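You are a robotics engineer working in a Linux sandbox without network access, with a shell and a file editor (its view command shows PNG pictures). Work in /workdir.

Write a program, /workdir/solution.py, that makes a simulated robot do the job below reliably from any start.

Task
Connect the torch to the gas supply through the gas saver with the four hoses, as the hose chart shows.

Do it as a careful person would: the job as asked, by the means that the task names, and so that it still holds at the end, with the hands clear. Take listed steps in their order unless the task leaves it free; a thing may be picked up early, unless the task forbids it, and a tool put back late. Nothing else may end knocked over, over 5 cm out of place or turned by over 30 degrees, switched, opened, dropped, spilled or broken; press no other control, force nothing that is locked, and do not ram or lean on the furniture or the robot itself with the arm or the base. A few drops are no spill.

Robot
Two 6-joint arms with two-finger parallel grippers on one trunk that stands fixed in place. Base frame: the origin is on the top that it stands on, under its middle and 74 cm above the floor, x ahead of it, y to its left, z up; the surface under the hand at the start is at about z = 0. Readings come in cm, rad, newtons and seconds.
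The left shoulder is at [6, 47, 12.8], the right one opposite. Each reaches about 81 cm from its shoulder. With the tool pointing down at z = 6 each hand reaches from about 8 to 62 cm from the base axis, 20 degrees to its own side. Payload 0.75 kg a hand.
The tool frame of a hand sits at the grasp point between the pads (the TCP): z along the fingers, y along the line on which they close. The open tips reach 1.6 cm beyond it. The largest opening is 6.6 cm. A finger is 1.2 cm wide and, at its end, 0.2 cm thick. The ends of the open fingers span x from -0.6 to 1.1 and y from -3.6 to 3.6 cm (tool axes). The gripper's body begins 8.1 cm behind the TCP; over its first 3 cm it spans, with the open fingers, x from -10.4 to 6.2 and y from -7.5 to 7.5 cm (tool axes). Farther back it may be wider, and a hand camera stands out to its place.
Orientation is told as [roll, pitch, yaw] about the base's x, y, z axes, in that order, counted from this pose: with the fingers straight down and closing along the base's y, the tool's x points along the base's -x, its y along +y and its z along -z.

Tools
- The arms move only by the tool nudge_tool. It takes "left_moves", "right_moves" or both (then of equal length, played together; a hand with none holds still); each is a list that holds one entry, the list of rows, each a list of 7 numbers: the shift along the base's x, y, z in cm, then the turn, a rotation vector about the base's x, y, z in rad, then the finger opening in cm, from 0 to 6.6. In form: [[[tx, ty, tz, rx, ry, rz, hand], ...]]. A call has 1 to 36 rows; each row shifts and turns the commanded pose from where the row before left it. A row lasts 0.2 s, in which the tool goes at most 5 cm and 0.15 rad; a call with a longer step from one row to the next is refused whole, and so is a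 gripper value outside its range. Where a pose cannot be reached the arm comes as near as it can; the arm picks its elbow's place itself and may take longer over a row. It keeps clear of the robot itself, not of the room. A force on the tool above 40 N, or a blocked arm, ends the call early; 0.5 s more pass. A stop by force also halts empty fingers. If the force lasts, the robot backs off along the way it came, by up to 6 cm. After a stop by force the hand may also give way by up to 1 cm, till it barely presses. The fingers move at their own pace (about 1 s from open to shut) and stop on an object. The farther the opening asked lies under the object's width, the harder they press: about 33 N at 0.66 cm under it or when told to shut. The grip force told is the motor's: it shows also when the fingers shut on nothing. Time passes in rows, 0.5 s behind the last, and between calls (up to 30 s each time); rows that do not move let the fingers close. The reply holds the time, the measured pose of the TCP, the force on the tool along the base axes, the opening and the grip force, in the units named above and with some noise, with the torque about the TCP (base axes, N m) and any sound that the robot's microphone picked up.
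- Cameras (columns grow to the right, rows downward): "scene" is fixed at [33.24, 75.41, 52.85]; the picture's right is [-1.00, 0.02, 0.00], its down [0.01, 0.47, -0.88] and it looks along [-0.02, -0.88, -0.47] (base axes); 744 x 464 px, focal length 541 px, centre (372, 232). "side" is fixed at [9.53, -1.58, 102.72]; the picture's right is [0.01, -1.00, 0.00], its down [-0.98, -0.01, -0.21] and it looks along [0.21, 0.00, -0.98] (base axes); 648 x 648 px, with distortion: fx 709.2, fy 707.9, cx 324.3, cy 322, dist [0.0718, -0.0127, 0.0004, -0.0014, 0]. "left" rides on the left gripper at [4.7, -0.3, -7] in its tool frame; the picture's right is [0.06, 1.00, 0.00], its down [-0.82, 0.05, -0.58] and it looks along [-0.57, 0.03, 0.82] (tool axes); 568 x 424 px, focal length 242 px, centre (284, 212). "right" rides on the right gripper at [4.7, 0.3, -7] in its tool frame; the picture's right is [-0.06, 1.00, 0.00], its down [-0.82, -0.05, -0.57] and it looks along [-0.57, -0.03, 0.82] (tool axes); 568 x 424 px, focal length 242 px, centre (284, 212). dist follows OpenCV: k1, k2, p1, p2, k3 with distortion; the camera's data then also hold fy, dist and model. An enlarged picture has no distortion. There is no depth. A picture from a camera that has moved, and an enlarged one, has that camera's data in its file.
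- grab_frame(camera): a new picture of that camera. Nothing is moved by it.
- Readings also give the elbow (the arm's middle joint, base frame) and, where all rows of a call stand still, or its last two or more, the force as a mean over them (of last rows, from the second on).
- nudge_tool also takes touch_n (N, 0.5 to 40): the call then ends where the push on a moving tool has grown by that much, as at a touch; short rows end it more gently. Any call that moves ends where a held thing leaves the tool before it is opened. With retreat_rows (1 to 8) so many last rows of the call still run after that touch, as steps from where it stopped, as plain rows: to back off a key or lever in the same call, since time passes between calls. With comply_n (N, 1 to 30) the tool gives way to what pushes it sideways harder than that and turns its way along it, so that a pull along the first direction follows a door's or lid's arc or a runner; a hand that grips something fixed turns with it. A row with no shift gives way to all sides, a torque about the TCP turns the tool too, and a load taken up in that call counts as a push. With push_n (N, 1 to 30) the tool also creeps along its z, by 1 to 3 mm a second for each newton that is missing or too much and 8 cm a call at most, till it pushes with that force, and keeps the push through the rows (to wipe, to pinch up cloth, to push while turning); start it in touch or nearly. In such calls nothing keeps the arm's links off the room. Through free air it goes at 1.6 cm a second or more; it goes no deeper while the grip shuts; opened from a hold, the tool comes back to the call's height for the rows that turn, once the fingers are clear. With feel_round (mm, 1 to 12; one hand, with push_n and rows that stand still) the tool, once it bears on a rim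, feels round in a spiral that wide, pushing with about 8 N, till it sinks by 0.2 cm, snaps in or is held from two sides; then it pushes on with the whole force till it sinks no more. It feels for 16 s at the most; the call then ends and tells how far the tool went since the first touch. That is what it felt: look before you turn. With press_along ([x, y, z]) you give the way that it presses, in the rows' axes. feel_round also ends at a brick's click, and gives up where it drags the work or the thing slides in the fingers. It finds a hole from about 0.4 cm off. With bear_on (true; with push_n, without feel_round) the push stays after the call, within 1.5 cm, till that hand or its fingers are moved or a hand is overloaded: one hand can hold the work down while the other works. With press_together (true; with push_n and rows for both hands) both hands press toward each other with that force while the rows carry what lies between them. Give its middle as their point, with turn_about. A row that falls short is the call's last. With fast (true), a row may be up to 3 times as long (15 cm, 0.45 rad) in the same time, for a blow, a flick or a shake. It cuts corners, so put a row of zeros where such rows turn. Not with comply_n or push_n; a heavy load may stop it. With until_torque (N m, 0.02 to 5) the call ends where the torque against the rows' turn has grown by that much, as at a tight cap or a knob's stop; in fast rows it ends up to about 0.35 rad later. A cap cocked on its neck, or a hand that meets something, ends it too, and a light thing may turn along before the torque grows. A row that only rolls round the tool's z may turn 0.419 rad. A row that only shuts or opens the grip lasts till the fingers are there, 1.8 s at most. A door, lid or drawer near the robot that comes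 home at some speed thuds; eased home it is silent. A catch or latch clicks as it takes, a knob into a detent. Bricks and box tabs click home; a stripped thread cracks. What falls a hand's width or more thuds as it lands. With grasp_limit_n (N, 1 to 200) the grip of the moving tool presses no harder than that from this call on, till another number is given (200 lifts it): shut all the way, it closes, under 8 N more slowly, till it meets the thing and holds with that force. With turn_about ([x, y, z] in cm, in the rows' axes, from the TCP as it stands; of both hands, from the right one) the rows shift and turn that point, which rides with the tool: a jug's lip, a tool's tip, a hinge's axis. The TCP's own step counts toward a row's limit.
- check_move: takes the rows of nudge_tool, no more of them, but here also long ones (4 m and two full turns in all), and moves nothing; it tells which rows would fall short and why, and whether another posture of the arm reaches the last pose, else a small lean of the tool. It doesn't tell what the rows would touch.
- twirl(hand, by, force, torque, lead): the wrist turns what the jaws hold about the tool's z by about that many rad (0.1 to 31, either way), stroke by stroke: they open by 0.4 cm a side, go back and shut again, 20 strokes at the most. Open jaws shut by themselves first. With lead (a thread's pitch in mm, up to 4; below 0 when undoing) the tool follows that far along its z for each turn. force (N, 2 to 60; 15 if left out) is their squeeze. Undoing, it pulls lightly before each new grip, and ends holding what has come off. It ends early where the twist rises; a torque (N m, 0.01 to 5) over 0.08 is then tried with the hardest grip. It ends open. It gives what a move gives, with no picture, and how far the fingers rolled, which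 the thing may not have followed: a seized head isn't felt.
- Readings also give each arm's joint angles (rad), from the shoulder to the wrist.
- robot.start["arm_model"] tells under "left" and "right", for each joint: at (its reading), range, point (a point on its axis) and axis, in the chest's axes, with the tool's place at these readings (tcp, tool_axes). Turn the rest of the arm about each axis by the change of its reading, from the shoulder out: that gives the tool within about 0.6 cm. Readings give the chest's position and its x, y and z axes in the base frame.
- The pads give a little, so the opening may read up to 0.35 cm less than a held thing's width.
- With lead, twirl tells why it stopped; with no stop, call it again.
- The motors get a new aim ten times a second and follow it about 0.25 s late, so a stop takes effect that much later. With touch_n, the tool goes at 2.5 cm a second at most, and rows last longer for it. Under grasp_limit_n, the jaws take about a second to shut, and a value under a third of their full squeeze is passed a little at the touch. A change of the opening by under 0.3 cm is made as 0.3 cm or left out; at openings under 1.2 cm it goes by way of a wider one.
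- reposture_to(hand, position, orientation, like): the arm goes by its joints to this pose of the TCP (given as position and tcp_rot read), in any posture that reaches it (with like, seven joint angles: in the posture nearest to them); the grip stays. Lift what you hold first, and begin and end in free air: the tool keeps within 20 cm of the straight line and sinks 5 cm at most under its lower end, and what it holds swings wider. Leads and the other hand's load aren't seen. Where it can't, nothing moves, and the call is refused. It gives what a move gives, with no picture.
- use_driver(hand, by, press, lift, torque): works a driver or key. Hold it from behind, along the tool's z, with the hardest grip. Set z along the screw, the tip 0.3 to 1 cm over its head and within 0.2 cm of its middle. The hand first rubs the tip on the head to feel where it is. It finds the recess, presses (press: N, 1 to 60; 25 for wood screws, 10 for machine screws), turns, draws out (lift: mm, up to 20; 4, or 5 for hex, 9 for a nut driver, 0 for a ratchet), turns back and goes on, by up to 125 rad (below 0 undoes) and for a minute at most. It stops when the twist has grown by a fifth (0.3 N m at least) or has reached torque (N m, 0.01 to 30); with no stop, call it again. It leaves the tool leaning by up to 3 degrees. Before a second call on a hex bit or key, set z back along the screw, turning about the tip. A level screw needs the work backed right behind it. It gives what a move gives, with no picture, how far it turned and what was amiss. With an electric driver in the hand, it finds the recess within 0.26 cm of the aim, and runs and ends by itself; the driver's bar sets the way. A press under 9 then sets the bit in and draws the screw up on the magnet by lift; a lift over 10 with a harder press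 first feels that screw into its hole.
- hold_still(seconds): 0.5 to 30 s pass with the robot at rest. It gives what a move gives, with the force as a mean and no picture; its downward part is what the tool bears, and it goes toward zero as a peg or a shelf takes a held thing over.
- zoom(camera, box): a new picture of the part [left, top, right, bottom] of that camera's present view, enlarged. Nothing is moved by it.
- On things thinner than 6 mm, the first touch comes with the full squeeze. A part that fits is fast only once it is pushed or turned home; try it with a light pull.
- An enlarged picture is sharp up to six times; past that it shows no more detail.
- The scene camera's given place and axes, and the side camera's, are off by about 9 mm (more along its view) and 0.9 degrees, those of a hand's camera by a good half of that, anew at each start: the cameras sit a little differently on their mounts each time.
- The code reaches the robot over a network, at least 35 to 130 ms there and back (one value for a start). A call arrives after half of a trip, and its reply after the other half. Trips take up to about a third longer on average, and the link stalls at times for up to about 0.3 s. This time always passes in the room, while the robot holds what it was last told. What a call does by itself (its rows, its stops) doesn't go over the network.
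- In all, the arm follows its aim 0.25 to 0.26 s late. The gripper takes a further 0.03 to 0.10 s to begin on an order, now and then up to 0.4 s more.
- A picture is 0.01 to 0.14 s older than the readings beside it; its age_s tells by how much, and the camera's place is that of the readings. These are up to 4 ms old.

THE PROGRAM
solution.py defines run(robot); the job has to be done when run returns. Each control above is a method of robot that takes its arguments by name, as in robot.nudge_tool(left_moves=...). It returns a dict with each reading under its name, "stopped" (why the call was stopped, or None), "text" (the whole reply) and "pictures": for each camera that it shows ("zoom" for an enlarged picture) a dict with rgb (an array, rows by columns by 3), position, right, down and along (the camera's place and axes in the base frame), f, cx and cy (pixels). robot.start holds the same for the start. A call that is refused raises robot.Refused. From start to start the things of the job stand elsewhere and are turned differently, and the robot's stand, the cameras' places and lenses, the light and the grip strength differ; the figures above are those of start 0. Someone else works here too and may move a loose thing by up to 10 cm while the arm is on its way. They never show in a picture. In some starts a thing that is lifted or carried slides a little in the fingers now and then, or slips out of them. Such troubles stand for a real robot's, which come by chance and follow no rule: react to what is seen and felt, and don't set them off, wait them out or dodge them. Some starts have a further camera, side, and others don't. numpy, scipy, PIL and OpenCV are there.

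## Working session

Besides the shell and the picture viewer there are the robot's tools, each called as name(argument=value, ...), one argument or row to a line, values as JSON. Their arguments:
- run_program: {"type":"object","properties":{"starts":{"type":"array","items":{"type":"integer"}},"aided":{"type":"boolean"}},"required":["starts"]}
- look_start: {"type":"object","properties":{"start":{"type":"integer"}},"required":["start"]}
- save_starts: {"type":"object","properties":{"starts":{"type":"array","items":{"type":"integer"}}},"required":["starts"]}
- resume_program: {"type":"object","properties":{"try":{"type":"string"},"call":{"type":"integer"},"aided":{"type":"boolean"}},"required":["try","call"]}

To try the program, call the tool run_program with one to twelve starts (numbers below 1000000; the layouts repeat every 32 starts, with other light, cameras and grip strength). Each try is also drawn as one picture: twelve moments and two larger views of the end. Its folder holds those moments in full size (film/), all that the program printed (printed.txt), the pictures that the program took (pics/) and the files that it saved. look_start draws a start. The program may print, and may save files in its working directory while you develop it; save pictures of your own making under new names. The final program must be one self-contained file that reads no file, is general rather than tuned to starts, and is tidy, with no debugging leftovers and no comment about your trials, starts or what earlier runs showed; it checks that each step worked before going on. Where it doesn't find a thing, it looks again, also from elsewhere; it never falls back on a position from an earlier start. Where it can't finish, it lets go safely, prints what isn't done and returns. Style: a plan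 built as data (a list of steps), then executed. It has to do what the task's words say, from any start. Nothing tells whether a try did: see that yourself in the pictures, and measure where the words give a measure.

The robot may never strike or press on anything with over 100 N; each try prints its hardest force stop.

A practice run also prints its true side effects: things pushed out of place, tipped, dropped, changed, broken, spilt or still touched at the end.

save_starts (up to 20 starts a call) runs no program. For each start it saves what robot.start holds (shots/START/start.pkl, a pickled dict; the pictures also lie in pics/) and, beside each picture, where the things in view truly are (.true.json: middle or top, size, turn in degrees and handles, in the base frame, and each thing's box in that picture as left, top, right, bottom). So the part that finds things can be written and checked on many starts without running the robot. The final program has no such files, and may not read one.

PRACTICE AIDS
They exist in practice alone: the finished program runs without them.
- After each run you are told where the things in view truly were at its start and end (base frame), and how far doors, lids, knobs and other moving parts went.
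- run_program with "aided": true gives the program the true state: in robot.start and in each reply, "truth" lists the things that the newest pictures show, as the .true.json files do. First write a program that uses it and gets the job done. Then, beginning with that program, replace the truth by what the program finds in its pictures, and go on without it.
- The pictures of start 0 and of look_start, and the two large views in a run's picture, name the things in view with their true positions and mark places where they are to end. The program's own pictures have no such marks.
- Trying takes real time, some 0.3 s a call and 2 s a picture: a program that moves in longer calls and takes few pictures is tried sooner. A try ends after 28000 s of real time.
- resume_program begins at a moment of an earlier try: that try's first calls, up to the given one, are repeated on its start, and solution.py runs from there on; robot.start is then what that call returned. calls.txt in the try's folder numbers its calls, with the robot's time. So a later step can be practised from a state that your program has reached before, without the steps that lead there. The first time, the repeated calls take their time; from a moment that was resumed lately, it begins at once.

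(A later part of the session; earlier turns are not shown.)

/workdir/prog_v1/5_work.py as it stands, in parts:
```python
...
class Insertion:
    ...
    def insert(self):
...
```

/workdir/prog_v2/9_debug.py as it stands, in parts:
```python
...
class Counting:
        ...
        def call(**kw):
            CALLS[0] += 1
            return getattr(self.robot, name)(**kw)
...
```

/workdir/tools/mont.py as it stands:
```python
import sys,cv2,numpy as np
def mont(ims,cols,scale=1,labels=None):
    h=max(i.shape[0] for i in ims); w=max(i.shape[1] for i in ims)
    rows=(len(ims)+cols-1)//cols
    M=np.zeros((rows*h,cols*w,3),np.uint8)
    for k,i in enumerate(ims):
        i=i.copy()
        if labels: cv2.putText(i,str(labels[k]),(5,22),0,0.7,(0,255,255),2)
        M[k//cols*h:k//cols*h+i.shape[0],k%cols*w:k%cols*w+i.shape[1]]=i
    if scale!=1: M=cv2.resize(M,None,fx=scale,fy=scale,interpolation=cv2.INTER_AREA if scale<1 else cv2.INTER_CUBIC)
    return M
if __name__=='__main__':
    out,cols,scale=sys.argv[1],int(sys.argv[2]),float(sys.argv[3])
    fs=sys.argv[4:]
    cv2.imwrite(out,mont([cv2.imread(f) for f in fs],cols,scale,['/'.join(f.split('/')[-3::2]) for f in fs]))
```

```bash
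cd /workdir && cat prog/1_find.py prog/2_fit.py; cat tools/sum.sh tools/at.py tools/ed.py
```

```text
# ---------------------------------------------------------------- finding things by their colours

def arc(x, radius, angles):
    return np.stack([x + 0 * angles, radius * np.sin(angles), radius * np.cos(angles)], 1)


def plug_likeness(mean, colour):
    along = [-0.6, 0, 0.6]
    body = np.minimum(*[mean(colour, grid(along, y, 0)) for y in (-0.7, 0.7)]) * mean(colour, grid(along, [-0.3, 0.3], 0.6))
    nut = mean('brass', grid([1.35, 1.7], [-0.6, 0, 0.6], 0.7))
    nipple = mean('brass', grid([2.7, 3.0], [-0.1, 0.1], 0.2))
    beside = mean(colour, grid(along, [-1.5, 1.5], 0))
    ferrule = mean(colour, grid([-1.6, -1.9], [-0.3, 0.3], 0.4))
    hose = mean(colour, grid([-2.9, -3.4, -3.9], [-0.2, 0, 0.2], 0))
    return body * np.sqrt(nut) * (1 - 0.4 * beside) * (1 - 0.4 * ferrule) * (0.3 + 0.55 * hose + 0.15 * nipple)


def socket_likeness(mean, colour):
    around = np.arange(12) * np.pi / 6
    collar = mean(colour, arc(0.75, COLLAR_R, np.linspace(-1.1, 1.1, 7)))
    face = arc(0, 0.75, around)
    bore = 1 - mean('light', arc(0, 0.2, around[::3])) / (mean('light', face) + 1)
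    return collar * (0.25 + 0.75 * mean('brass', face)) * np.clip(bore / 0.35, 0, 1)


def hose_likeness(mean, colour):
    """A piece of hose with room for a finger on either side."""
    along = np.linspace(-1, 1, 5)
    beside = sum(mean(name, grid(along, [-1.6, -1.25, -0.9, 0.9, 1.25, 1.6], 0)) for name in COLOURS)
    return mean(colour, grid(along, [-0.3, 0, 0.3], 0)) * np.clip(1 - 2 * beside, 0, 1)


def search(view, likeness, colour, middle, reach, headings, least, coloured=0 * X):
    """The places round middle, at its height, where the picture is like the thing, as (likeness, pose), best first."""
    places = middle + grid(*[np.arange(-r, r + 0.01, 0.2) for r in reach], 0)
    places = places[view.paint(colour, places + coloured) > 0.6] if len(places) else places
    if not len(places):
        return []

    def mean(heading, name, points):
        return view.paint(name, places[:, None] + points @ turn(Z * heading).T).mean(1)

    scores, found = np.array([likeness(partial(mean, heading), colour) for heading in headings]), []
    while scores.max() > least:
        near = norm(places - places[scores.max(0).argmax()]) < 1.8
        weight = np.maximum(scores - 0.85 * scores.max(), 0) * near
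        heading = np.angle(weight.sum(1) @ np.exp(1j * np.array(headings)))
        found.append((scores.max(), Pose(weight.sum(0) @ places / weight.sum(), turn(Z * heading))))
        scores[:, near] = 0
    return found


def search_near(view, likeness, colour, pose, reach, least):
    """The thing that lies nearest to where it was expected, turned about the same way, or None."""
    found = search(view, likeness, colour, pose.p, (reach, reach), pose.heading + np.linspace(-0.6, 0.6, 9), least)
    return min(found, key=lambda hit: norm(hit[1].p - pose.p) - 2 * hit[0], default=(0, None))[1]


def search_sockets(view, colour, middle, reach, least):
    return search(view, socket_likeness, colour, middle, reach, [0.0], least, np.array([0.75, 0, COLLAR_R]))


def search_pairs(view):
    """The pairs of a red and a blue socket in a picture from afar; the torch's knobs stand behind one such pair."""
    hits = [search_sockets(view, colour, np.array([48, 0, SOCKET_HEIGHT]), (22, 60), 0.22) for colour in COLOURS]
    pairs = [dict(zip(COLOURS, (a, b))) for (a_score, a), (b_score, b) in itertools.product(*hits)
             if a_score * b_score > 0.18 and abs((a.p - b.p)[0]) < 2.5 and 3 < abs((a.p - b.p)[1]) < 8.3]
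    kept = []
    for pair in sorted(pairs, key=lambda pair: pair['red'].p[0]):
        if all(abs((pair['red'].p - other['red'].p)[1]) > 9 for other in kept):
            kept.append(pair)
    return kept


def hose_paints(views, colour, points):
    """How well points show a hose's own colour, and how well the other colour."""
    return [np.max([view.paint(name, points) for view in views], 0) for name in sorted(COLOURS, key=colour.__ne__)]


def follow_hose(views, colour, start, ends):
    """Follows a hose back from the plug at start.

    Gives (cost, path, number of the end) of the best way to each of the ends that it meets. For a plug that is
    hidden, it adds ways that just have the hose's length, with None for the end.
    """
    step, bends, length = HOSE_STEP, np.linspace(-0.36, 0.36, 9), HOSE_LENGTH[colour]
    paths, heading, cost = start.out(FERRULE_END * X)[None, None], np.array([start.heading + np.pi]), np.zeros(1)
    best, open_ended = {}, []
    for count in range(1, int(1.3 * length / step)):
        parent = np.repeat(np.arange(len(cost)), len(bends))
        bend = np.tile(bends, len(cost))
        heading = heading[parent] + bend
        way = np.stack([np.cos(heading), np.sin(heading), 0 * heading], 1)
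        at = paths[parent, -1] + step * way
        at[:, 2] = HOSE_R
        own, other = hose_paints(views, colour, at)
        cost = cost[parent] + 1 - np.maximum(own, 0.75 * other) + 5 * bend ** 2
        order = np.argsort(cost)
        cells = np.round(np.c_[at[:, :2] / 0.3, heading / 0.2])[order] @ [1e6, 1e3, 1]
        kept = order[np.sort(np.unique(cells, return_index=True)[1])[:500]]
        paths = np.concatenate([paths[parent[kept]], at[kept, None]], 1)
        heading, way, cost = heading[kept], way[kept], cost[kept]
        if count == int(0.97 * length / step):
            for k in np.flatnonzero(cost < 9):
                if all(norm(paths[k, -1] - path[-1]) > 5 for _, path, _ in open_ended):
                    open_ended.append((cost[k] + 14, paths[k], None))
        for k, end in enumerate(ends):
            miss = norm((paths[:, -1] - end.out(FERRULE_END * X))[:, :2])
            total = cost + 3 * miss + 3 * (1 - way @ end.axis) + (11 * (count * step / length - 1)) ** 2 + 99 * (miss > 2)
            if total.min() < best.get(k, (25,))[0]:
                best[k] = (total.min(), paths[total.argmin()], k)
    return [*best.values(), *open_ended]


# ---------------------------------------------------------------- measuring things by their edges

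def edge(points, tangents, outward, feature):
    return np.stack(np.broadcast_arrays(points, tangents, outward, feature), 1).astype(float)


def line(a, b, count, outward, feature):
    return edge(a + np.linspace(0.12, 0.88, count)[:, None] * (b - a), unit(b - a), outward, feature)


def behind_rod(points, eye, start, end, radius):
    sight = points[:, None] + np.arange(0.05, 6, 0.1)[:, None] * unit(eye - points)[:, None]
    return ((sight[..., 0] > start) & (sight[..., 0] < end) & (np.hypot(sight[..., 1], sight[..., 2]) < radius)).any(1)


def flanks(eye, radius, start, end, count, feature):
    """The two outlines of a round rod that lies along x."""
    toward, spread = np.arctan2(eye[2], eye[1]), np.arccos(radius / norm(eye[1:]))
    limbs = [turn(X * (toward + sign * spread)) @ Y * radius for sign in (-1, 1)]
    return np.concatenate([line(limb + start * X, limb + end * X, count, limb, feature) for limb in limbs])


def hose_edges(eye, colour):
    return flanks(eye, HOSE_R, -1.3, 1.3, 14, TINT[colour])


def plug_edges(eye, colour):
    angle = np.arange(7) * np.pi / 3
    corner = HEX_R * np.stack([0 * angle, np.cos(angle), np.sin(angle)], 1)
    normal = unit(corner[:-1] + corner[1:])
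    seen = normal @ eye > HEX_R * 0.866 + 0.05
    from_behind = eye[0] < -BODY_END
    tint, rear, front, nut = TINT[colour], -BODY_END * X, BODY_END * X, NUT_END * X
    edges = []
    for k in range(6):
        a, b = corner[k], corner[k + 1]
        if seen[k]:
            edges += [line(a + front, b + front, 8, X, tint), line(a + nut, b + nut, 6, X, BRASS),
                      line(a + rear, b + rear, 8, -X, ANY if from_behind else tint)]
        elif from_behind:
            edges.append(line(a + rear, b + rear, 8, normal[k], tint))
        if seen[k] != seen[k - 1]:
            edges += [line(a + rear, a + front, 12, a, tint), line(a + front, a + nut, 4, a, BRASS)]
        elif seen[k]:
            edges.append(line(a + rear, a + front, 6, a, ANY))
    edges = np.concatenate(edges)
    return edges[~behind_rod(edges[:, 0], eye, -9, -BODY_END, FERRULE_R + 0.1)]


def socket_edges(eye, colour):
    angle = np.arange(48) * np.pi / 24
    out = np.stack([0 * angle, np.cos(angle), np.sin(angle)], 1)
    along = np.cross(X, out)
    facing, aside, tint = out @ eye - COLLAR_R, norm(eye[1:]), TINT[colour]
    edges = [edge(out * BORE_R, along, out, -LIGHT)[::2], edge(out * RING_R, along, out, -BRASS),
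             edge(out * BARREL_R + COLLAR_FRONT * X, along, out, -tint)[facing > 0.1 * aside],
             edge(out * COLLAR_R + COLLAR_BACK * X, along, out, tint)[facing > 0],
             edge(out * COLLAR_R + COLLAR_FRONT * X, along, out, tint)[(facing < 0) & (facing > -0.08 * abs(eye[0]))]]
    if aside > 1.5 * COLLAR_R:
        edges.append(flanks(eye, COLLAR_R, COLLAR_FRONT, COLLAR_BACK, 6, tint))
    return np.concatenate(edges)


def finger_edges(opening):
    edges = []
    for side in (-1, 1):
        inner = side * opening / 2
        heel, toe = np.array([0.88, inner, 1.6]), np.array([-0.167, inner, 1.6])
        edges += [line(heel, toe, 14, -side * Y, -LIGHT),
                  line(heel, np.array([1.115, inner + side, 0.0]), 14, X, -LIGHT),
                  line(toe, np.array([-0.693, inner, -1.5]), 14, -side * Y, -LIGHT)]
    return np.concatenate(edges)


def outline(view, pose, edges):
    points, tangents, outward, _ = edges.transpose(1, 0, 2)
    uv = view.project(pose.out(points))
    along = unit(view.project(pose.out(points + 0.01 * tangents)) - uv)
    across = np.stack([-along[:, 1], along[:, 0]], 1)
    flip = ((view.project(pose.out(points + 0.01 * outward)) - uv) * across).sum(1) < 0
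    return uv, along, np.where(flip[:, None], -across, across)


def slide(view, pose, model, reach, depth_reach):
    """The shift of a model, within reach, at which its outline lies best on the picture's contrasts."""
    edges = model(pose.local(view.eye.p))
    edges = edges[edges[:, 3].any(1)]
    uv, _, across = outline(view, pose, edges)
    middle = pose.out(edges[:, 0].mean(0))
    depth, centre = view.depth(middle), view.project(middle)
    step = max(1.5, 0.06 * view.f / depth)
    image = cv2.GaussianBlur(view.rgb, (0, 0), step / 2)
    span = np.arange(-1, 1.001, step * depth / (reach * view.f)) * reach * view.f / depth
    shifts = np.stack(np.meshgrid(span, span), -1).reshape(-1, 1, 2)
    size = np.abs(uv - centre).max()
    layers = int(depth_reach / depth * size / step + 0.5)
    best = (-np.inf, pose)
    for farther in np.arange(-layers, layers + 1) * depth_reach / max(layers, 1):
        at = centre + (uv - centre) * depth / (depth + farther) + shifts
        contrast = ((view.sample(at - step * across, image) - view.sample(at + step * across, image)) * edges[:, 3]).sum(2)
        score = np.tanh(contrast / 25).mean(1)
        k = score.argmax()
        if score[k] > best[0]:
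            best = (score[k], pose.shifted(view.eye.p + view.ray(centre + shifts[k, 0]) * (depth + farther) - middle))
    return best[1]


def find_edges(view, pose, edges, reach):
    uv, along, across = outline(view, pose, edges)
    s = np.arange(-reach - 3, reach + 3.01, 0.5)
    across_edge = uv[:, None] + s[:, None] * across[:, None]
    profile = sum(view.sample(across_edge + k * along[:, None], view.rgb) for k in (-1, 0, 1)) / 3
    slope = 2 * gaussian_filter1d(profile, max(1.6, reach / 5), axis=1, order=1)
    feature = edges[:, 3]
    free = ~feature.any(1)
    strength = np.where(free[:, None], norm(slope) / 1.7, -(slope * feature[:, None]).sum(2))
    i = np.arange(len(edges))
    k = 4 + np.argmax((strength * np.exp(-0.5 * (s / reach) ** 2))[:, 4:-4], 1)
    for _ in range(2):
        k += np.where(strength[i, k + 1] > strength[i, k], 1, np.where(strength[i, k - 1] > strength[i, k], -1, 0))
    a, b, c = strength[i, k - 1], strength[i, k], strength[i, k + 1]
    offset = s[k] + 0.25 * np.clip((a - c) / np.minimum(a - 2 * b + c, -1e-6), -2, 2)
    weight = np.clip((b * max(1, reach / 8) - 1.5) / 4, 0, 1)
    weight *= view.shows(uv) & (np.abs(offset) < reach + 0.5) & (~free | (reach < 5))
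    return uv + offset[:, None] * across, across, weight


def fit(view, pose, model, reaches, stiffness, prior=None):
    """Lay a model's edges on the picture's. Gives the pose and the share of edges that were met."""
    prior, hold = prior or pose, np.square(stiffness) + 1e-3
    for reach in reaches:
        edges = model(pose.local(view.eye.p))
        if len(edges) < 12:
            return pose, 0.0
        found, across, weight = find_edges(view, pose, edges, reach)

        def miss(at):
            return ((view.project(at.out(edges[:, 0])) - found) * across).sum(1)

        for k in range(5):
            r = miss(pose)
            J = np.stack([miss(pose @ Pose(d[:3], turn(d[3:]))) - r for d in np.eye(6) * 1e-4], 1) / 1e-4
            scale = max(0.5, reach / (2 + 1.5 * k))
            w = weight / (1 + (r / scale) ** 2) ** 2 / (2 * scale) ** 2
            away = np.r_[(pose.p - prior.p) @ pose.R, turn_of(prior.R.T @ pose.R)]
            d = -np.linalg.solve(J.T @ (J * w[:, None]) + np.diag(hold), J.T @ (w * r) + hold * away)
            pose = pose @ Pose(d[:3], turn(d[3:]))
    met = (weight > 0.3) & (np.abs(miss(pose)) < 1.3)
    return pose, float(met[edges[:, 3].any(1)].mean())


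def fit_plug(view, pose, colour, reach):
    """Measures a plug that lies within reach of pose, however it is rolled."""
    model, fits = partial(plug_edges, colour=colour), []
    for roll in (0, np.pi / 6, np.pi / 12, -np.pi / 12):
        seed = slide(view, pose @ Pose(R=turn(X * roll)), model, reach, 0.6)
        fits.append(fit(view, seed, model, (12, 8, 5, 3, 3), (0, 0, 0, 3, 5, 3)))
        if fits[-1][1] > 0.8:
            break
    return max(fits, key=lambda result: result[1])


def fit_hose(view, pose, colour, reach, depth_reach):
    """Measures a piece of hose; its width in the picture tells how high it is."""
    model = partial(hose_edges, colour=colour)
    seed = slide(view, pose, model, reach, depth_reach)
    seed = seed.shifted(-pose.local(view.at_height(seed.p, pose.p[2]))[0] * pose.axis)
    piece, met = fit(view, seed, model, (8, 5, 3, 3), (30, 0, 0, 100, 10, 1))
    note('   hose fit', show(piece), met)
    if met < 0.5:
        raise Setback(f'the {colour} hose is not clear to see')
    return piece.level()


def open_to_view(edges, eye, plug, hand, opening):
    """The edges that neither a plug nor the fingers hide; all in one frame."""
    points, from_plug = plug.local(edges[:, 0]), plug.local(eye)
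    hidden = behind_rod(points, from_plug, -BODY_END, NUT_END + 0.05, HEX_R + 0.05)
    hidden |= behind_rod(points, from_plug, 0, TIP_END + 0.05, BORE_R + 0.03)
    points, from_hand = hand.local(edges[:, 0]), hand.local(eye)
    finger_front = np.array([1, 0, -0.17])
    share = (-0.44 - from_hand @ finger_front) / ((points - from_hand) @ finger_front)
    passing = from_hand + share[:, None] * (points - from_hand)
    hidden |= (np.abs(passing[:, 1]) > opening / 2 - 0.03) & (passing[:, 2] < 1.7)
    return edges[~hidden]
#!/bin/bash
# short summary of runs
for d in /workdir/runs/$1_*; do echo "== $(basename $d) $(grep 'real time' $d/notes.txt | cut -c1-40) snaps $(grep -c 'heard: snap' $d/notes.txt) feel $(grep -c 'went since' $d/notes.txt) again $(grep -c '  again' $d/notes.txt) depth $(grep DEPTH $d/notes.txt | awk '{print $3}' | sort -n | sed -n '1p;$p' | tr '\n' ' ')"
grep -E "SETBACK|out of reach|blocked|pop|thud|hidden|left the tool|force above|slip|leant" $d/notes.txt | grep -v 'drawn clear' | cut -c1-${2:-170} | head -${3:-12}; echo "   tugs $(grep -c '  tug ' $d/notes.txt)"; done
"""at.py RUN.START call[,call...] [cols scale]: pictures taken at or last before these calls"""
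import cv2,glob,sys,json
sys.path.insert(0,'/workdir/tools')
from mont import mont
r,s=sys.argv[1].split('.'); d=f'/workdir/runs/{int(r):03d}_start{s}'
calls=[l.split() for l in open(d+'/calls.txt')]
fs=[f for f in glob.glob(d+'/pics/*.png') if '/000_' not in f]; fs.sort(key=lambda f:int(f.split('/')[-1].split('_')[0]))
pc=[int(c[0]) for c in calls if c[3] in('zoom','grab_frame')]
assert len(pc)==len(fs),(len(pc),len(fs))
sel=[]
for k in sys.argv[2].split(','):
    if '-' in k: a,b=map(int,k.split('-')); sel+=[i for i,c in enumerate(pc) if a<=c<=b]
    else: sel.append(max(i for i,c in enumerate(pc) if c<=int(k)))
cols=int(sys.argv[3]) if len(sys.argv)>3 else 3; sc=float(sys.argv[4]) if len(sys.argv)>4 else 0.7
cv2.imwrite('/workdir/v/a.jpg',mont([cv2.resize(cv2.imread(fs[i]),(568,424)) for i in sel],cols,sc,[str(pc[i]) for i in sel]))
print([(pc[i],fs[i].split('/')[-1]) for i in sel])
def sub(p,a,b):
    p='/workdir/prog/'+p; s=open(p).read(); assert a in s,(p,a); open(p,'w').write(s.replace(a,b))
def between(p,a,b,new):
    p='/workdir/prog/'+p; s=open(p).read(); i=s.index(a); j=s.index(b,i) if b else len(s); open(p,'w').write(s[:i]+new+s[j:])
```

```bash
cd /workdir && ls runs/023_start12 | head; grep -E '>>>|SETBACK|tug|hover|hose fit|hose grip|RESULT|DEPTH|   hose ' runs/023_start12/notes.txt | cut -c1-190 | head -120
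```

```text
calls.txt
film
film.png
log.pkl
notes.txt
pics
printed.txt
solution.py
[91]    hose blue 1.3 [ 36.  28. -15.] [ 29.   1. -30.]  covered []
[91]    hose red 1.9 [ 46. -20. -30.] [ 39. -33. -30.]  covered [[31.0, -21.0]]
[91]    hose red 2.0 [40. 15.  0.] [38.  1.  0.]  covered []
[91]    hose blue 2.5 [ 37.   5. -15.] [ 36. -22. -15.]  covered [[29.0, 5.0], [28.0, 5.0]]
[91] >>> the blue socket of the supply left 0.3 0.0
[93]    hover [35.46 28.15  0.9 ] [  0.3   0.4 -17.6] 1.0 moved [-0.07  0.29  0.03]
[122] RESULT the blue socket of the supply True [ 1.42  0.03 -0.02]
[126]    DEPTH 1.43 [ 0.03  0.   -0.  ] [-0.03  0.    0.06]
[142]    hose blue 1.7 [ 29.   1. -30.] supply  covered []
[142]    hose red 1.8 [ 46. -20. -30.] [ 39. -33. -30.]  covered [[31.0, -21.0]]
[142]    hose red 2.1 [40. 15.  0.] [38.  1.  0.]  covered []
[142]    hose blue 2.9 [ 36. -22. -10.] [37.  5.  0.]  covered [[28.0, 5.0], [28.0, 5.0]]
[142] >>> the blue socket of the gas saver OUT right 0.42 0.0
[144]    hover [37.37  4.9   0.88] [ 0.2  0.1 -6.4] 1.0 moved [-0.08 -0.09  0.01]
[172] RESULT the blue socket of the gas saver OUT True [ 1.22 -0.05  0.04]
[176]    DEPTH 1.39 [-0.01 -0.01  0.  ] [-0.   -0.01 -0.01]
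[192]    hose red 1.7 [ 39. -33. -30.] [ 46. -20. -30.]  covered [[31.0, -21.0]]
[192]    hose blue 1.9 [ 28.  -8. -60.] supply  covered []
[192]    hose blue 3.5 [ 36. -22.   0.] gas saver OUT  covered [[28.0, -4.0], [28.0, -4.0]]
[192]    hose red 3.6 [34. 10. 15.] [38. -3. 30.]  covered [[32.0, -5.0], [33.0, -5.0], [34.0, -4.0]]
[192] >>> the red socket of the gas saver IN left 0.3 0.0
[195]    hover [37.69 -2.76  0.97] [-0.5  0.2 29.5] 0.99 moved [ 0.1  -0.13  0.1 ]
[228] RESULT the red socket of the gas saver IN True [ 1.45  0.06 -0.03]
[232]    DEPTH 1.41 [ 0.01 -0.02  0.  ] [ 0.   -0.02  0.01]
[248]    hose blue 1.1 [ 27.  -5. -60.] supply  covered []
[248]    hose red 1.7 [ 46. -20. -30.] [ 39. -33. -30.]  covered [[32.0, -19.0]]
[248]    hose red 3.9 [28. 14. 45.] gas saver IN  covered [[30.0, 2.0], [31.0, 2.0]]
[248]    hose blue 4.0 [ 35. -21. -33.] gas saver OUT  covered [[26.0, 3.0], [27.0, 3.0]]
[248] >>> the red socket of the torch right 0.3 0.0
[250]    hover [ 38.74 -32.88   0.91] [  0.1  -0.1 -30.1] 0.98 moved [ 0.1  -0.    0.04]
[282] RESULT the red socket of the torch True [ 1.29 -0.04  0.1 ]
[286]    DEPTH 1.43 [ 0.03 -0.    0.  ] [ 0.   -0.    0.03]
[302]    hose blue 1.8 [ 27.  -5. -59.] supply  covered []
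[302]    hose red 2.9 [ 45. -20. -30.] torch  covered [[32.0, -18.0]]
[302]    hose blue 4.0 [ 35. -20. -30.] gas saver OUT  covered [[26.0, 3.0], [27.0, 4.0]]
[302]    hose red 4.6 [28. 14. 45.] gas saver IN  covered [[30.0, 2.0], [31.0, 2.0]]
[302] >>> the red socket of the supply left 0.3 0.0
[304]    hover [28.39 13.68  0.89] [-0.8  0.1 39.1] 0.96 moved [ 0.27 -0.16  0.02]
[335] RESULT the red socket of the supply True [1.36 0.03 0.08]
[339]    DEPTH 1.41 [ 0.01 -0.03  0.  ] [-0.04 -0.03  0.05]
[355]    hose blue 1.4 [ 31.   0. -30.] supply  covered []
[355]    hose red 3.1 [ 44. -20. -45.] torch  covered [[33.0, -16.0]]
[355]    hose blue 4.5 [ 35. -19. -60.] gas saver OUT  covered [[32.0, 7.0]]
[355]    hose red 5.2 gas saver IN supply  covered [[35.0, 6.0], [35.0, 6.0], [34.0, 6.0]]
[355] >>> the blue socket of the torch right 0.3 0.0
[357]    hover [ 34.36 -18.2    1.31] [ 13.6  -2.8 -58.9] 0.95 moved [-0.24  0.36  0.44]
[410] SETBACK plug a hose into the blue socket of the torch the blue plug has swung round in the fingers
[429]    hose blue 2.0 [ 39.  -4. -15.] supply  covered []
[429]    hose red 3.2 [ 44. -20. -30.] torch  covered [[31.0, -19.0]]
[429]    hose blue 7.3 [ 34. -18.  14.] gas saver OUT  covered [[39.0, 2.0], [39.0, 2.0]]
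[429]    hose red 14.3 supply gas saver IN  covered []
[429] >>> the blue socket of the gas saver IN left 0.3 0.0
[431]    hover [38.98 -3.55  0.98] [  0.4   2.4 -19.6] 0.62 moved [-0.12  0.15  0.11]
[433]    tug left 3 [34.91 -2.07  0.4 ] [  0.    0.  -25.3] 0.3 0.34 [-7.  0.  0.] -0.85
[435]    hose fit [35.41 -2.33  0.52] [ -0.   -0.1 -21.6] 1.0
[437]    hose fit [35.45 -2.34  0.85] [ -0.1  -0.4 -21.3] 0.89
[439]    hose grip 0.59 [ 0.48 -0.06  0.89]
[441]    tugged [-7.18  0.66 -1.42] [ 1.3 -3.8 -1.8]
[443] SETBACK plug a hose into the blue socket of the gas saver IN its plug had to be drawn clear first
[459]    hose blue 1.7 [ 32.  -3. -15.] supply  covered []
[459]    hose red 3.5 [ 44. -20. -30.] torch  covered [[31.0, -19.0]]
[459]    hose blue 6.8 [ 34. -19.   7.] gas saver OUT  covered [[39.0, 2.0], [39.0, 1.0], [40.0, 1.0]]
[459]    hose red 14.1 supply gas saver IN  covered []
[459] >>> the blue socket of the gas saver IN left 0.3 0.0
[461]    hover [31.47 -2.82  1.08] [  1.    4.6 -23.3] 0.99 moved [-0.21  0.14  0.21]
[490] RESULT the blue socket of the gas saver IN True [1.31 0.07 0.04]
[494]    DEPTH 1.51 [ 0.11 -0.    0.  ] [-0.01  0.    0.13]
[510]    hose blue 2.7 gas saver IN supply  covered []
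[510]    hose red 3.1 [ 44. -19. -30.] torch  covered [[31.0, -19.0]]
[510]    hose blue 6.4 [ 34. -19.  15.] gas saver OUT  covered []
[510]    hose red 14.3 supply gas saver IN  covered []
[510] >>> the blue socket of the torch right 0.3 0.0
[512]    hover [ 33.22 -18.25   1.22] [4.1 8.8 7.2] 1.0 moved [-0.47  0.34  0.35]
[514]    tug right 4 [ 28.49 -17.97   0.4 ] [  0.    0.  -39.2] 0.3 -0.13 [-3.5   6.06  0.  ] -0.82
[516]    hose fit [ 28.94 -17.77   0.72] [ -0.2  -0.5 -40.5] 1.0
[518]    hose fit [ 28.68 -17.54   0.99] [ -0.7  -1.9 -41.8] 0.89
[520]    hose grip 0.55 [ 0.4  -0.    0.81]
[522]    tugged [-3.41  5.93 -0.02] [-1.7 -3.1  0. ]
[524] SETBACK plug a hose into the blue socket of the torch its plug had to be drawn clear first
[540]    hose red 2.6 [ 44. -19. -30.] torch  covered []
[540]    hose blue 2.8 supply gas saver IN  covered []
[540]    hose blue 6.3 [ 29. -14.   0.] gas saver OUT  covered []
[540]    hose red 14.4 supply gas saver IN  covered []
[540] >>> the blue socket of the torch right 0.3 0.0
[542]    hover [ 29.34 -13.85   1.03] [14.9  1.   8. ] 0.85 moved [-0.04  0.22  0.16]
[641] RESULT the blue socket of the torch False [1.   0.15 0.17]
[645]    DEPTH 0.8 [-0.6   0.12 -0.01] [-0.61  0.12  0.  ]
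[655] RESULT the blue socket of the torch False [ 0.91  0.57 -0.06]
[656] SETBACK plug a hose into the blue socket of the torch the blue plug does not sit in the fingers as it should
[672]    hose blue 2.8 supply gas saver IN  covered []
[672]    hose red 3.1 [ 44. -19. -30.] torch  covered [[39.0, -17.0]]
[672]    hose blue 16.7 torch gas saver OUT  covered []
[672]    hose red 18.0 supply [ 41.  -1. -67.] hidden covered [[39.0, 5.0], [39.0, 5.0], [40.0, 3.0], [40.0, 2.0], [41.0, 1.0]]
[686]    hose red 3.0 [ 44. -19. -30.] torch  covered [[39.0, -17.0]]
[686]    hose blue 3.1 gas saver IN supply  covered []
[686]    hose blue 17.8 torch gas saver OUT  covered []
[686]    hose red 20.6 gas saver IN supply  covered []
[688]    DEPTH 0.76 [-0.64  0.13 -0.01] [-0.63  0.13 -0.02]
[701] RESULT the blue socket of the torch False [ 1.5   0.17 -0.96]
[705]    DEPTH 0.72 [-0.68  0.14 -0.01] [-0.69  0.14  0.01]
[705] SETBACK plug a hose into the blue socket of the torch the plug has not latched
[721]    hose blue 2.5 gas saver IN supply  covered []
[721]    hose red 2.9 [ 44. -19. -30.] torch  covered [[39.0, -17.0]]
[721]    hose blue 17.7 torch gas saver OUT  covered []
[721]    hose red 19.1 supply gas saver IN  covered []
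[723]    DEPTH 0.71 [-0.69  0.14 -0.  ] [-0.7   0.14  0.01]
[743] RESULT the blue socket of the torch False [0.82 0.23 0.  ]
[747]    DEPTH 0.61 [-0.79  0.18 -0.01] [-0.78  0.18 -0.02]
[747] SETBACK plug a hose into the blue socket of the torch the plug has not latched
[763]    hose blue 2.5 gas saver IN supply  covered []
[763]    hose red 3.1 [ 44. -19. -30.] torch  covered [[39.0, -17.0]]
[763]    hose blue 16.6 torch gas saver OUT  covered []
[763]    hose red 20.9 gas saver IN supply  covered []
[765]    DEPTH 0.61 [-0.79  0.18 -0.01] [-0.79  0.18 -0.01]
[778] RESULT the blue socket of the torch False [ 0.73  0.49 -0.3 ]
[779] SETBACK plug a hose into the blue socket of the torch the blue plug does not sit in the fingers as it should
[795]    hose blue 2.5 supply gas saver IN  covered []
[795]    hose red 3.3 [ 44. -19. -30.] torch  covered [[39.0, -17.0], [40.0, -29.0]]
[795]    hose blue 17.3 torch gas saver OUT  covered []
[795]    hose red 17.5 [ 48. -33. -16.] [ 33. -15.  71.] hidden covered [[40.0, -32.0]]
```

View /workdir/runs/023_start12/film.png

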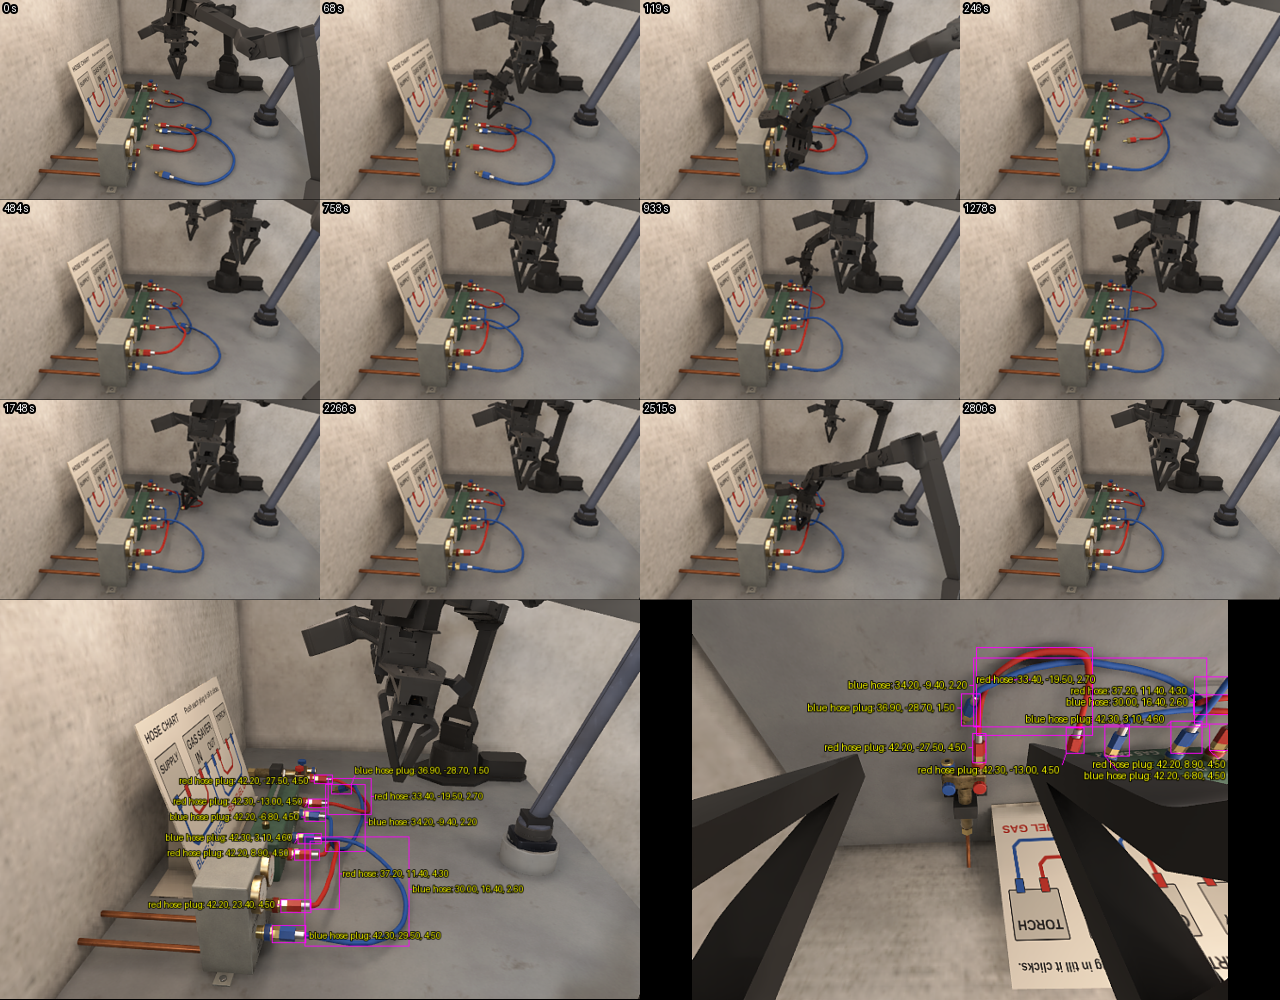

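```bash
cd /workdir && python tools/at.py 23.12 80,131,181,237,344,418,499,530 3 0.9; ls runs/023_start12/film; grep -E '>>>|SETBACK|tug |RESULT|   hose [rb]' runs/019_start12/notes.txt | cut -c1-150 | head -60
```

```text
[(79, '093_left.png'), (130, '154_left.png'), (180, '211_left.png'), (236, '272_left.png'), (343, '387_left.png'), (417, '465_left.png'), (498, '549_left.png'), (530, '583_left.png')]
00_0s.png
01_68s.png
02_119s.png
03_246s.png
04_484s.png
05_758s.png
06_933s.png
07_1278s.png
08_1748s.png
09_2266s.png
10_2515s.png
11_2806s.png
[91]    hose blue 1.3 [ 35.  28. -15.] [ 28.   1. -30.] 
[91]    hose red 1.8 [ 39. -33. -30.] [ 46. -21. -30.] 
[91]    hose blue 2.1 [ 36. -22. -15.] [ 38.   5. -15.] 
[91]    hose red 2.3 [39. 15.  0.] [38.  1.  0.] 
[91] >>> the red socket of the torch right 0.3 0.0
[133] RESULT the red socket of the torch True [ 1.32 -0.02  0.05]
[153]    hose blue 1.5 [ 35.  28. -15.] [ 28.   1. -30.] 
[153]    hose red 2.0 [38.  1.  0.] [39. 15.  0.] 
[153]    hose blue 2.4 [ 36. -19.   0.] [ 38.   5. -11.] 
[153]    hose red 3.4 [ 45. -21. -30.] torch 
[153] >>> the blue socket of the gas saver OUT right 0.42 0.0
[190] RESULT the blue socket of the gas saver OUT True [ 1.28 -0.04  0.05]
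[210]    hose blue 2.2 [31. -4. -2.] [35. 28. 15.] 
[210]    hose red 3.3 [ 45. -21. -30.] torch 
[210]    hose red 3.4 [39. -3. 30.] [34. 10. 30.] 
[210]    hose blue 3.4 [ 35. -19.   0.] gas saver OUT 
[210] >>> the blue socket of the supply left 0.3 0.0
[241] RESULT the blue socket of the supply True [1.36 0.06 0.04]
[261]    hose blue 2.8 [32. -4.  0.] supply 
[261]    hose blue 3.0 [ 35. -19.   0.] gas saver OUT 
[261]    hose red 3.3 [34. 10. 30.] [39. -3. 30.] 
[261]    hose red 3.5 [ 45. -21. -30.] torch 
[261] >>> the red socket of the supply left 0.3 0.0
[295] RESULT the red socket of the supply True [1.37 0.01 0.13]
[315]    hose blue 1.5 [ 30.  -5. -45.] supply 
[315]    hose red 2.0 [ 30.  -2. -60.] supply 
[315]    hose red 3.3 [ 45. -21. -30.] torch 
[315]    hose blue 3.7 [ 35. -19.   0.] gas saver OUT 
[315] >>> the red socket of the gas saver OUT None None None
[315]    tug right 3 [ 41.15 -18.54   0.75] [  0.   0. -30.] 0.3 [-8.66  5.    0.  ] 0.8
[323] SETBACK plug a hose into the red socket of the gas saver OUT its plug had to be drawn clear first
[339]    hose red 1.4 [ 30.  -2. -75.] supply 
[339]    hose blue 1.7 [ 30.  -5. -45.] supply 
[339]    hose red 2.6 [ 37. -13.   0.] torch 
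[339]    hose blue 4.6 [ 30. -21. -15.] gas saver OUT 
[339] >>> the red socket of the gas saver IN left 0.3 0.0
[343]    tug left 3 [28.88  2.94  0.75] [  0.    0.  -82.7] 0.3 [3.9  2.25 0.  ] 0.36
[351] SETBACK plug a hose into the red socket of the gas saver IN its plug had to be drawn clear first
[367]    hose blue 1.5 [ 28.  -6. -45.] supply 
[367]    hose red 1.7 [ 36.   4. -30.] supply 
[367]    hose blue 2.3 [ 30. -22. -15.] gas saver OUT 
[367]    hose red 3.0 [ 37. -13.   0.] torch 
[367] >>> the red socket of the gas saver IN left 0.3 0.0
[404] RESULT the red socket of the gas saver IN True [ 1.46  0.04 -0.06]
[424]    hose blue 1.4 [ 28.  -6. -45.] supply 
[424]    hose blue 2.2 [ 30. -22. -15.] gas saver OUT 
[424]    hose red 2.3 [ 37. -13.   0.] torch 
[424]    hose red 3.3 gas saver IN supply 
[424] >>> the blue socket of the gas saver IN left 0.3 0.0
[457] RESULT the blue socket of the gas saver IN True [ 1.41  0.07 -0.13]
[477]    hose blue 2.4 [ 30. -22. -15.] gas saver OUT 
[477]    hose red 2.8 [ 38. -13.  15.] torch 
[477]    hose blue 2.8 supply gas saver IN 
[477]    hose red 3.2 supply gas saver IN 
[477] >>> the blue socket of the torch right 0.3 0.0
[512] RESULT the blue socket of the torch True [ 1.31 -0.02  0.12]
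[532]    hose blue 2.1 gas saver OUT torch 
[532]    hose red 2.2 [ 37. -13.  15.] torch 
[532]    hose blue 2.9 supply gas saver IN 
[532]    hose red 2.9 supply gas saver IN 
```

```bash
cd /workdir && python - <<'E'
import cv2,glob,sys
sys.path.insert(0,'tools')
from mont import mont
d='runs/023_start12'
calls=[l.split() for l in open(d+'/calls.txt')]
fs=[f for f in glob.glob(d+'/pics/*.png') if '/000_' not in f]; fs.sort(key=lambda f:int(f.split('/')[-1].split('_')[0]))
pc=[int(c[0]) for c in calls if c[3] in('zoom','grab_frame')]
ims=[];lab=[]
for k in (81,132,182,238,345,419):
    i=max(i for i,c in enumerate(pc) if c<=k)
    im=cv2.imread(fs[i]); ims.append(cv2.resize(im[40:300,130:480],(630,468),interpolation=cv2.INTER_CUBIC)); lab.append(str(pc[i])+fs[i][-9:])
cv2.imwrite('v/a.jpg',mont(ims,3,1.0,lab))
E
```

```text
(no output)
```

View /workdir/v/a.jpg

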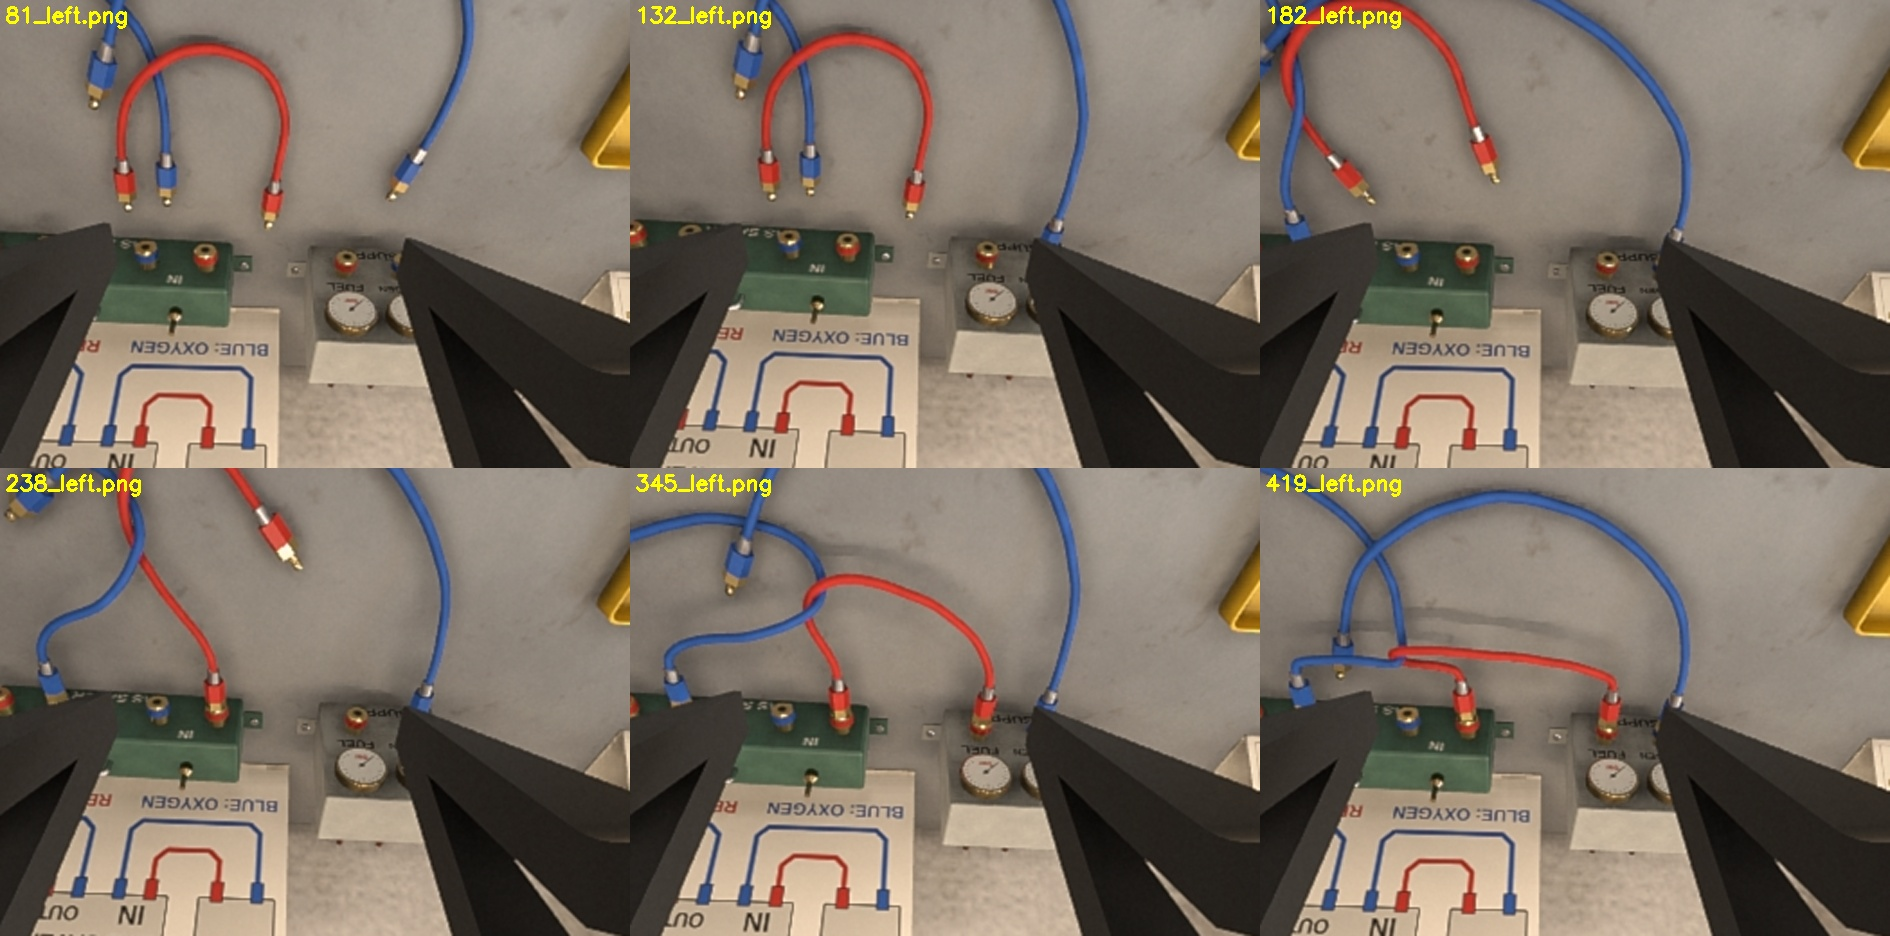

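```bash
cd /workdir && for s in 0 2; do echo == $s; grep -E '>>>|SETBACK|tug |   hose [rb]' runs/023_start$s/notes.txt | cut -c1-150 | head -32; done; cat > tools/sv.py <<'E'
"""sv.py RUN.START call,call..: the top-down survey pictures (first of the three) that precede these calls"""
import cv2,glob,sys
sys.path.insert(0,'/workdir/tools')
from mont import mont
ims=[];lab=[]
for arg in sys.argv[1:]:
    rs,side,ks=arg.split(':')
    r,s=rs.split('.'); d=f'/workdir/runs/{int(r):03d}_start{s}'
    calls=[l.split() for l in open(d+'/calls.txt')]
    fs=[f for f in glob.glob(d+'/pics/*.png') if '/000_' not in f]; fs.sort(key=lambda f:int(f.split('/')[-1].split('_')[0]))
    pc=[int(c[0]) for c in calls if c[3] in('zoom','grab_frame')]
    for k in map(int,ks.split(',')):
        idx=[i for i,c in enumerate(pc) if c<=k and fs[i].endswith({'l':'left','r':'right'}[side]+'.png')]
        i=idx[-3]
        im=cv2.imread(fs[i]); x0=60 if side=='l' else 110
        ims.append(cv2.resize(im[0:270,x0:x0+400],(600,405),interpolation=cv2.INTER_CUBIC)); lab.append(f'{rs} {k}')
cv2.imwrite('/workdir/v/a.jpg',mont(ims,3,1.0,lab))
E
```

```text
== 0
[91]    hose blue 1.1 [ 39. -32.  30.] [30. -9. 30.]  covered []
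[91]    hose blue 1.5 [32.  2. 15.] [25. 27. 15.]  covered []
[91]    hose red 1.9 [39. 27.  0.] [40. 13.  0.]  covered []
[91]    hose red 2.8 [ 27. -17.  15.] [27. -3. 15.]  covered [[19.0, -18.0]]
[91] >>> the blue socket of the torch right 0.3 0.0
[148]    hose red 1.5 [39. 27.  0.] [40. 13.  0.]  covered []
[148]    hose blue 1.6 [30. -8. 15.] torch  covered []
[148]    hose blue 1.7 [32.  2. 15.] [25. 27. 15.]  covered []
[148]    hose red 2.8 [ 27. -17.  15.] [27. -3. 15.]  covered [[18.0, -18.0], [17.0, -17.0]]
[148] >>> the red socket of the supply None None None
[148]    tug left 2 [35.05 26.96  0.4 ] [0.  0.  5.3] 0.3 0 [-3.9   2.25  0.  ] -1.08
[158] SETBACK plug a hose into the red socket of the supply its plug had to be drawn clear first
[174]    hose blue 1.2 [30. -8. 15.] torch  covered []
[174]    hose red 1.7 [35. 29. 15.] [40. 13.  0.]  covered []
[174]    hose blue 2.0 [32.  2. 15.] [25. 27. 15.]  covered []
[174]    hose red 2.8 [ 28. -17.  15.] [27. -3. 15.]  covered [[18.0, -18.0], [17.0, -17.0]]
[174] >>> the red socket of the supply left 0.3 0.0
[227]    hose blue 1.4 [30. -8. 15.] torch  covered []
[227]    hose blue 2.0 [25. 27. 15.] [32.  2. 15.]  covered []
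[227]    hose red 2.9 [ 27. -17.  15.] [27. -3. 15.]  covered [[18.0, -18.0], [17.0, -17.0]]
[227]    hose red 3.4 [40. 13. 15.] supply  covered []
[227] >>> the blue socket of the supply left 0.3 0.0
[279]    hose blue 1.4 [30. -8. 15.] torch  covered []
[279]    hose red 2.9 [27. -3. 15.] [ 27. -17.  15.]  covered [[17.0, -17.0], [18.0, -17.0]]
[279]    hose blue 2.9 [ 33.   2. -15.] supply  covered []
[279]    hose red 3.4 [40. 13. 15.] supply  covered []
[279] >>> the red socket of the gas saver IN left 0.36 0.0
[333]    hose blue 1.6 [30. -8. 15.] torch  covered []
[333]    hose blue 2.6 [ 33.   2. -15.] supply  covered []
[333]    hose red 2.8 [27. -3. 15.] [ 27. -17.  15.]  covered [[17.0, -17.0], [18.0, -18.0]]
[333]    hose red 3.1 supply gas saver IN  covered []
[333] >>> the blue socket of the gas saver IN left 0.3 0.0
== 2
[91]    hose blue 1.1 [ 31. -32.  15.] [27. -7. 15.]  covered []
[91]    hose red 2.1 [30. 14. 30.] [26. 25. 15.]  covered []
[91]    hose red 3.0 [27. -4.  0.] [ 29. -17.  15.]  covered [[15.0, -11.0], [15.0, -12.0]]
[91]    hose blue 4.7 [33.  3.  0.] [35. 29.  0.]  covered [[17.0, 12.0], [17.0, 13.0], [17.0, 13.0], [17.0, 21.0], [18.0, 22.0], [18.0, 22.0]]
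[91] >>> the red socket of the supply left 0.3 0.0
[146]    hose blue 1.2 [ 31. -32.  15.] [27. -7. 15.]  covered []
[146]    hose blue 1.7 [33.  3.  0.] [35. 29.  0.]  covered []
[146]    hose red 2.9 [31. 13.  0.] supply  covered []
[146]    hose red 3.0 [28. -4.  0.] [ 29. -17.  15.]  covered [[16.0, -11.0], [16.0, -12.0]]
[146] >>> the blue socket of the torch right 0.3 0.0
[200]    hose blue 1.4 [27. -7. 15.] torch  covered []
[200]    hose blue 1.5 [35. 29.  0.] [33.  3.  0.]  covered []
[200]    hose red 3.1 [ 29. -17.  15.] [28. -4.  0.]  covered [[16.0, -11.0], [16.0, -11.0]]
[200]    hose red 3.4 [31. 13.  0.] supply  covered []
[200] >>> the red socket of the gas saver IN left 0.3 0.0
[265]    hose blue 1.6 [33.  3.  0.] [35. 29.  0.]  covered []
[265]    hose blue 2.1 [27. -7. 15.] torch  covered []
[265]    hose red 2.9 [28. -4.  0.] [ 29. -17.  15.]  covered [[16.0, -11.0], [16.0, -12.0]]
[265]    hose red 3.4 supply gas saver IN  covered []
[265] >>> the blue socket of the gas saver IN left 0.3 0.0
[318]    hose blue 1.9 [27. -7. 15.] torch  covered []
[318]    hose blue 1.9 [35. 29.  0.] gas saver IN  covered []
[318]    hose red 2.9 [28. -4.  0.] [ 29. -17.  15.]  covered [[16.0, -11.0], [16.0, -12.0]]
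[318]    hose red 3.4 supply gas saver IN  covered []
[318] >>> the red socket of the torch right 0.3 0.0
[372]    hose blue 1.6 [28. -9. 15.] torch  covered []
[372]    hose blue 1.8 [35. 29.  0.] gas saver IN  covered []
[372]    hose red 2.4 [27. -5. 45.] torch  covered [[23.0, -10.0], [23.0, -11.0]]
[372]    hose red 3.3 supply gas saver IN  covered []
[372] >>> the blue socket of the supply None None None
[372]    tug left 2 [31.37 29.1   0.4 ] [ 0.   0.  -1.3] 0.3 0 [-3.9   2.25  0.  ] -1.08
[382] SETBACK plug a hose into the blue socket of the supply its plug had to be drawn clear first
```

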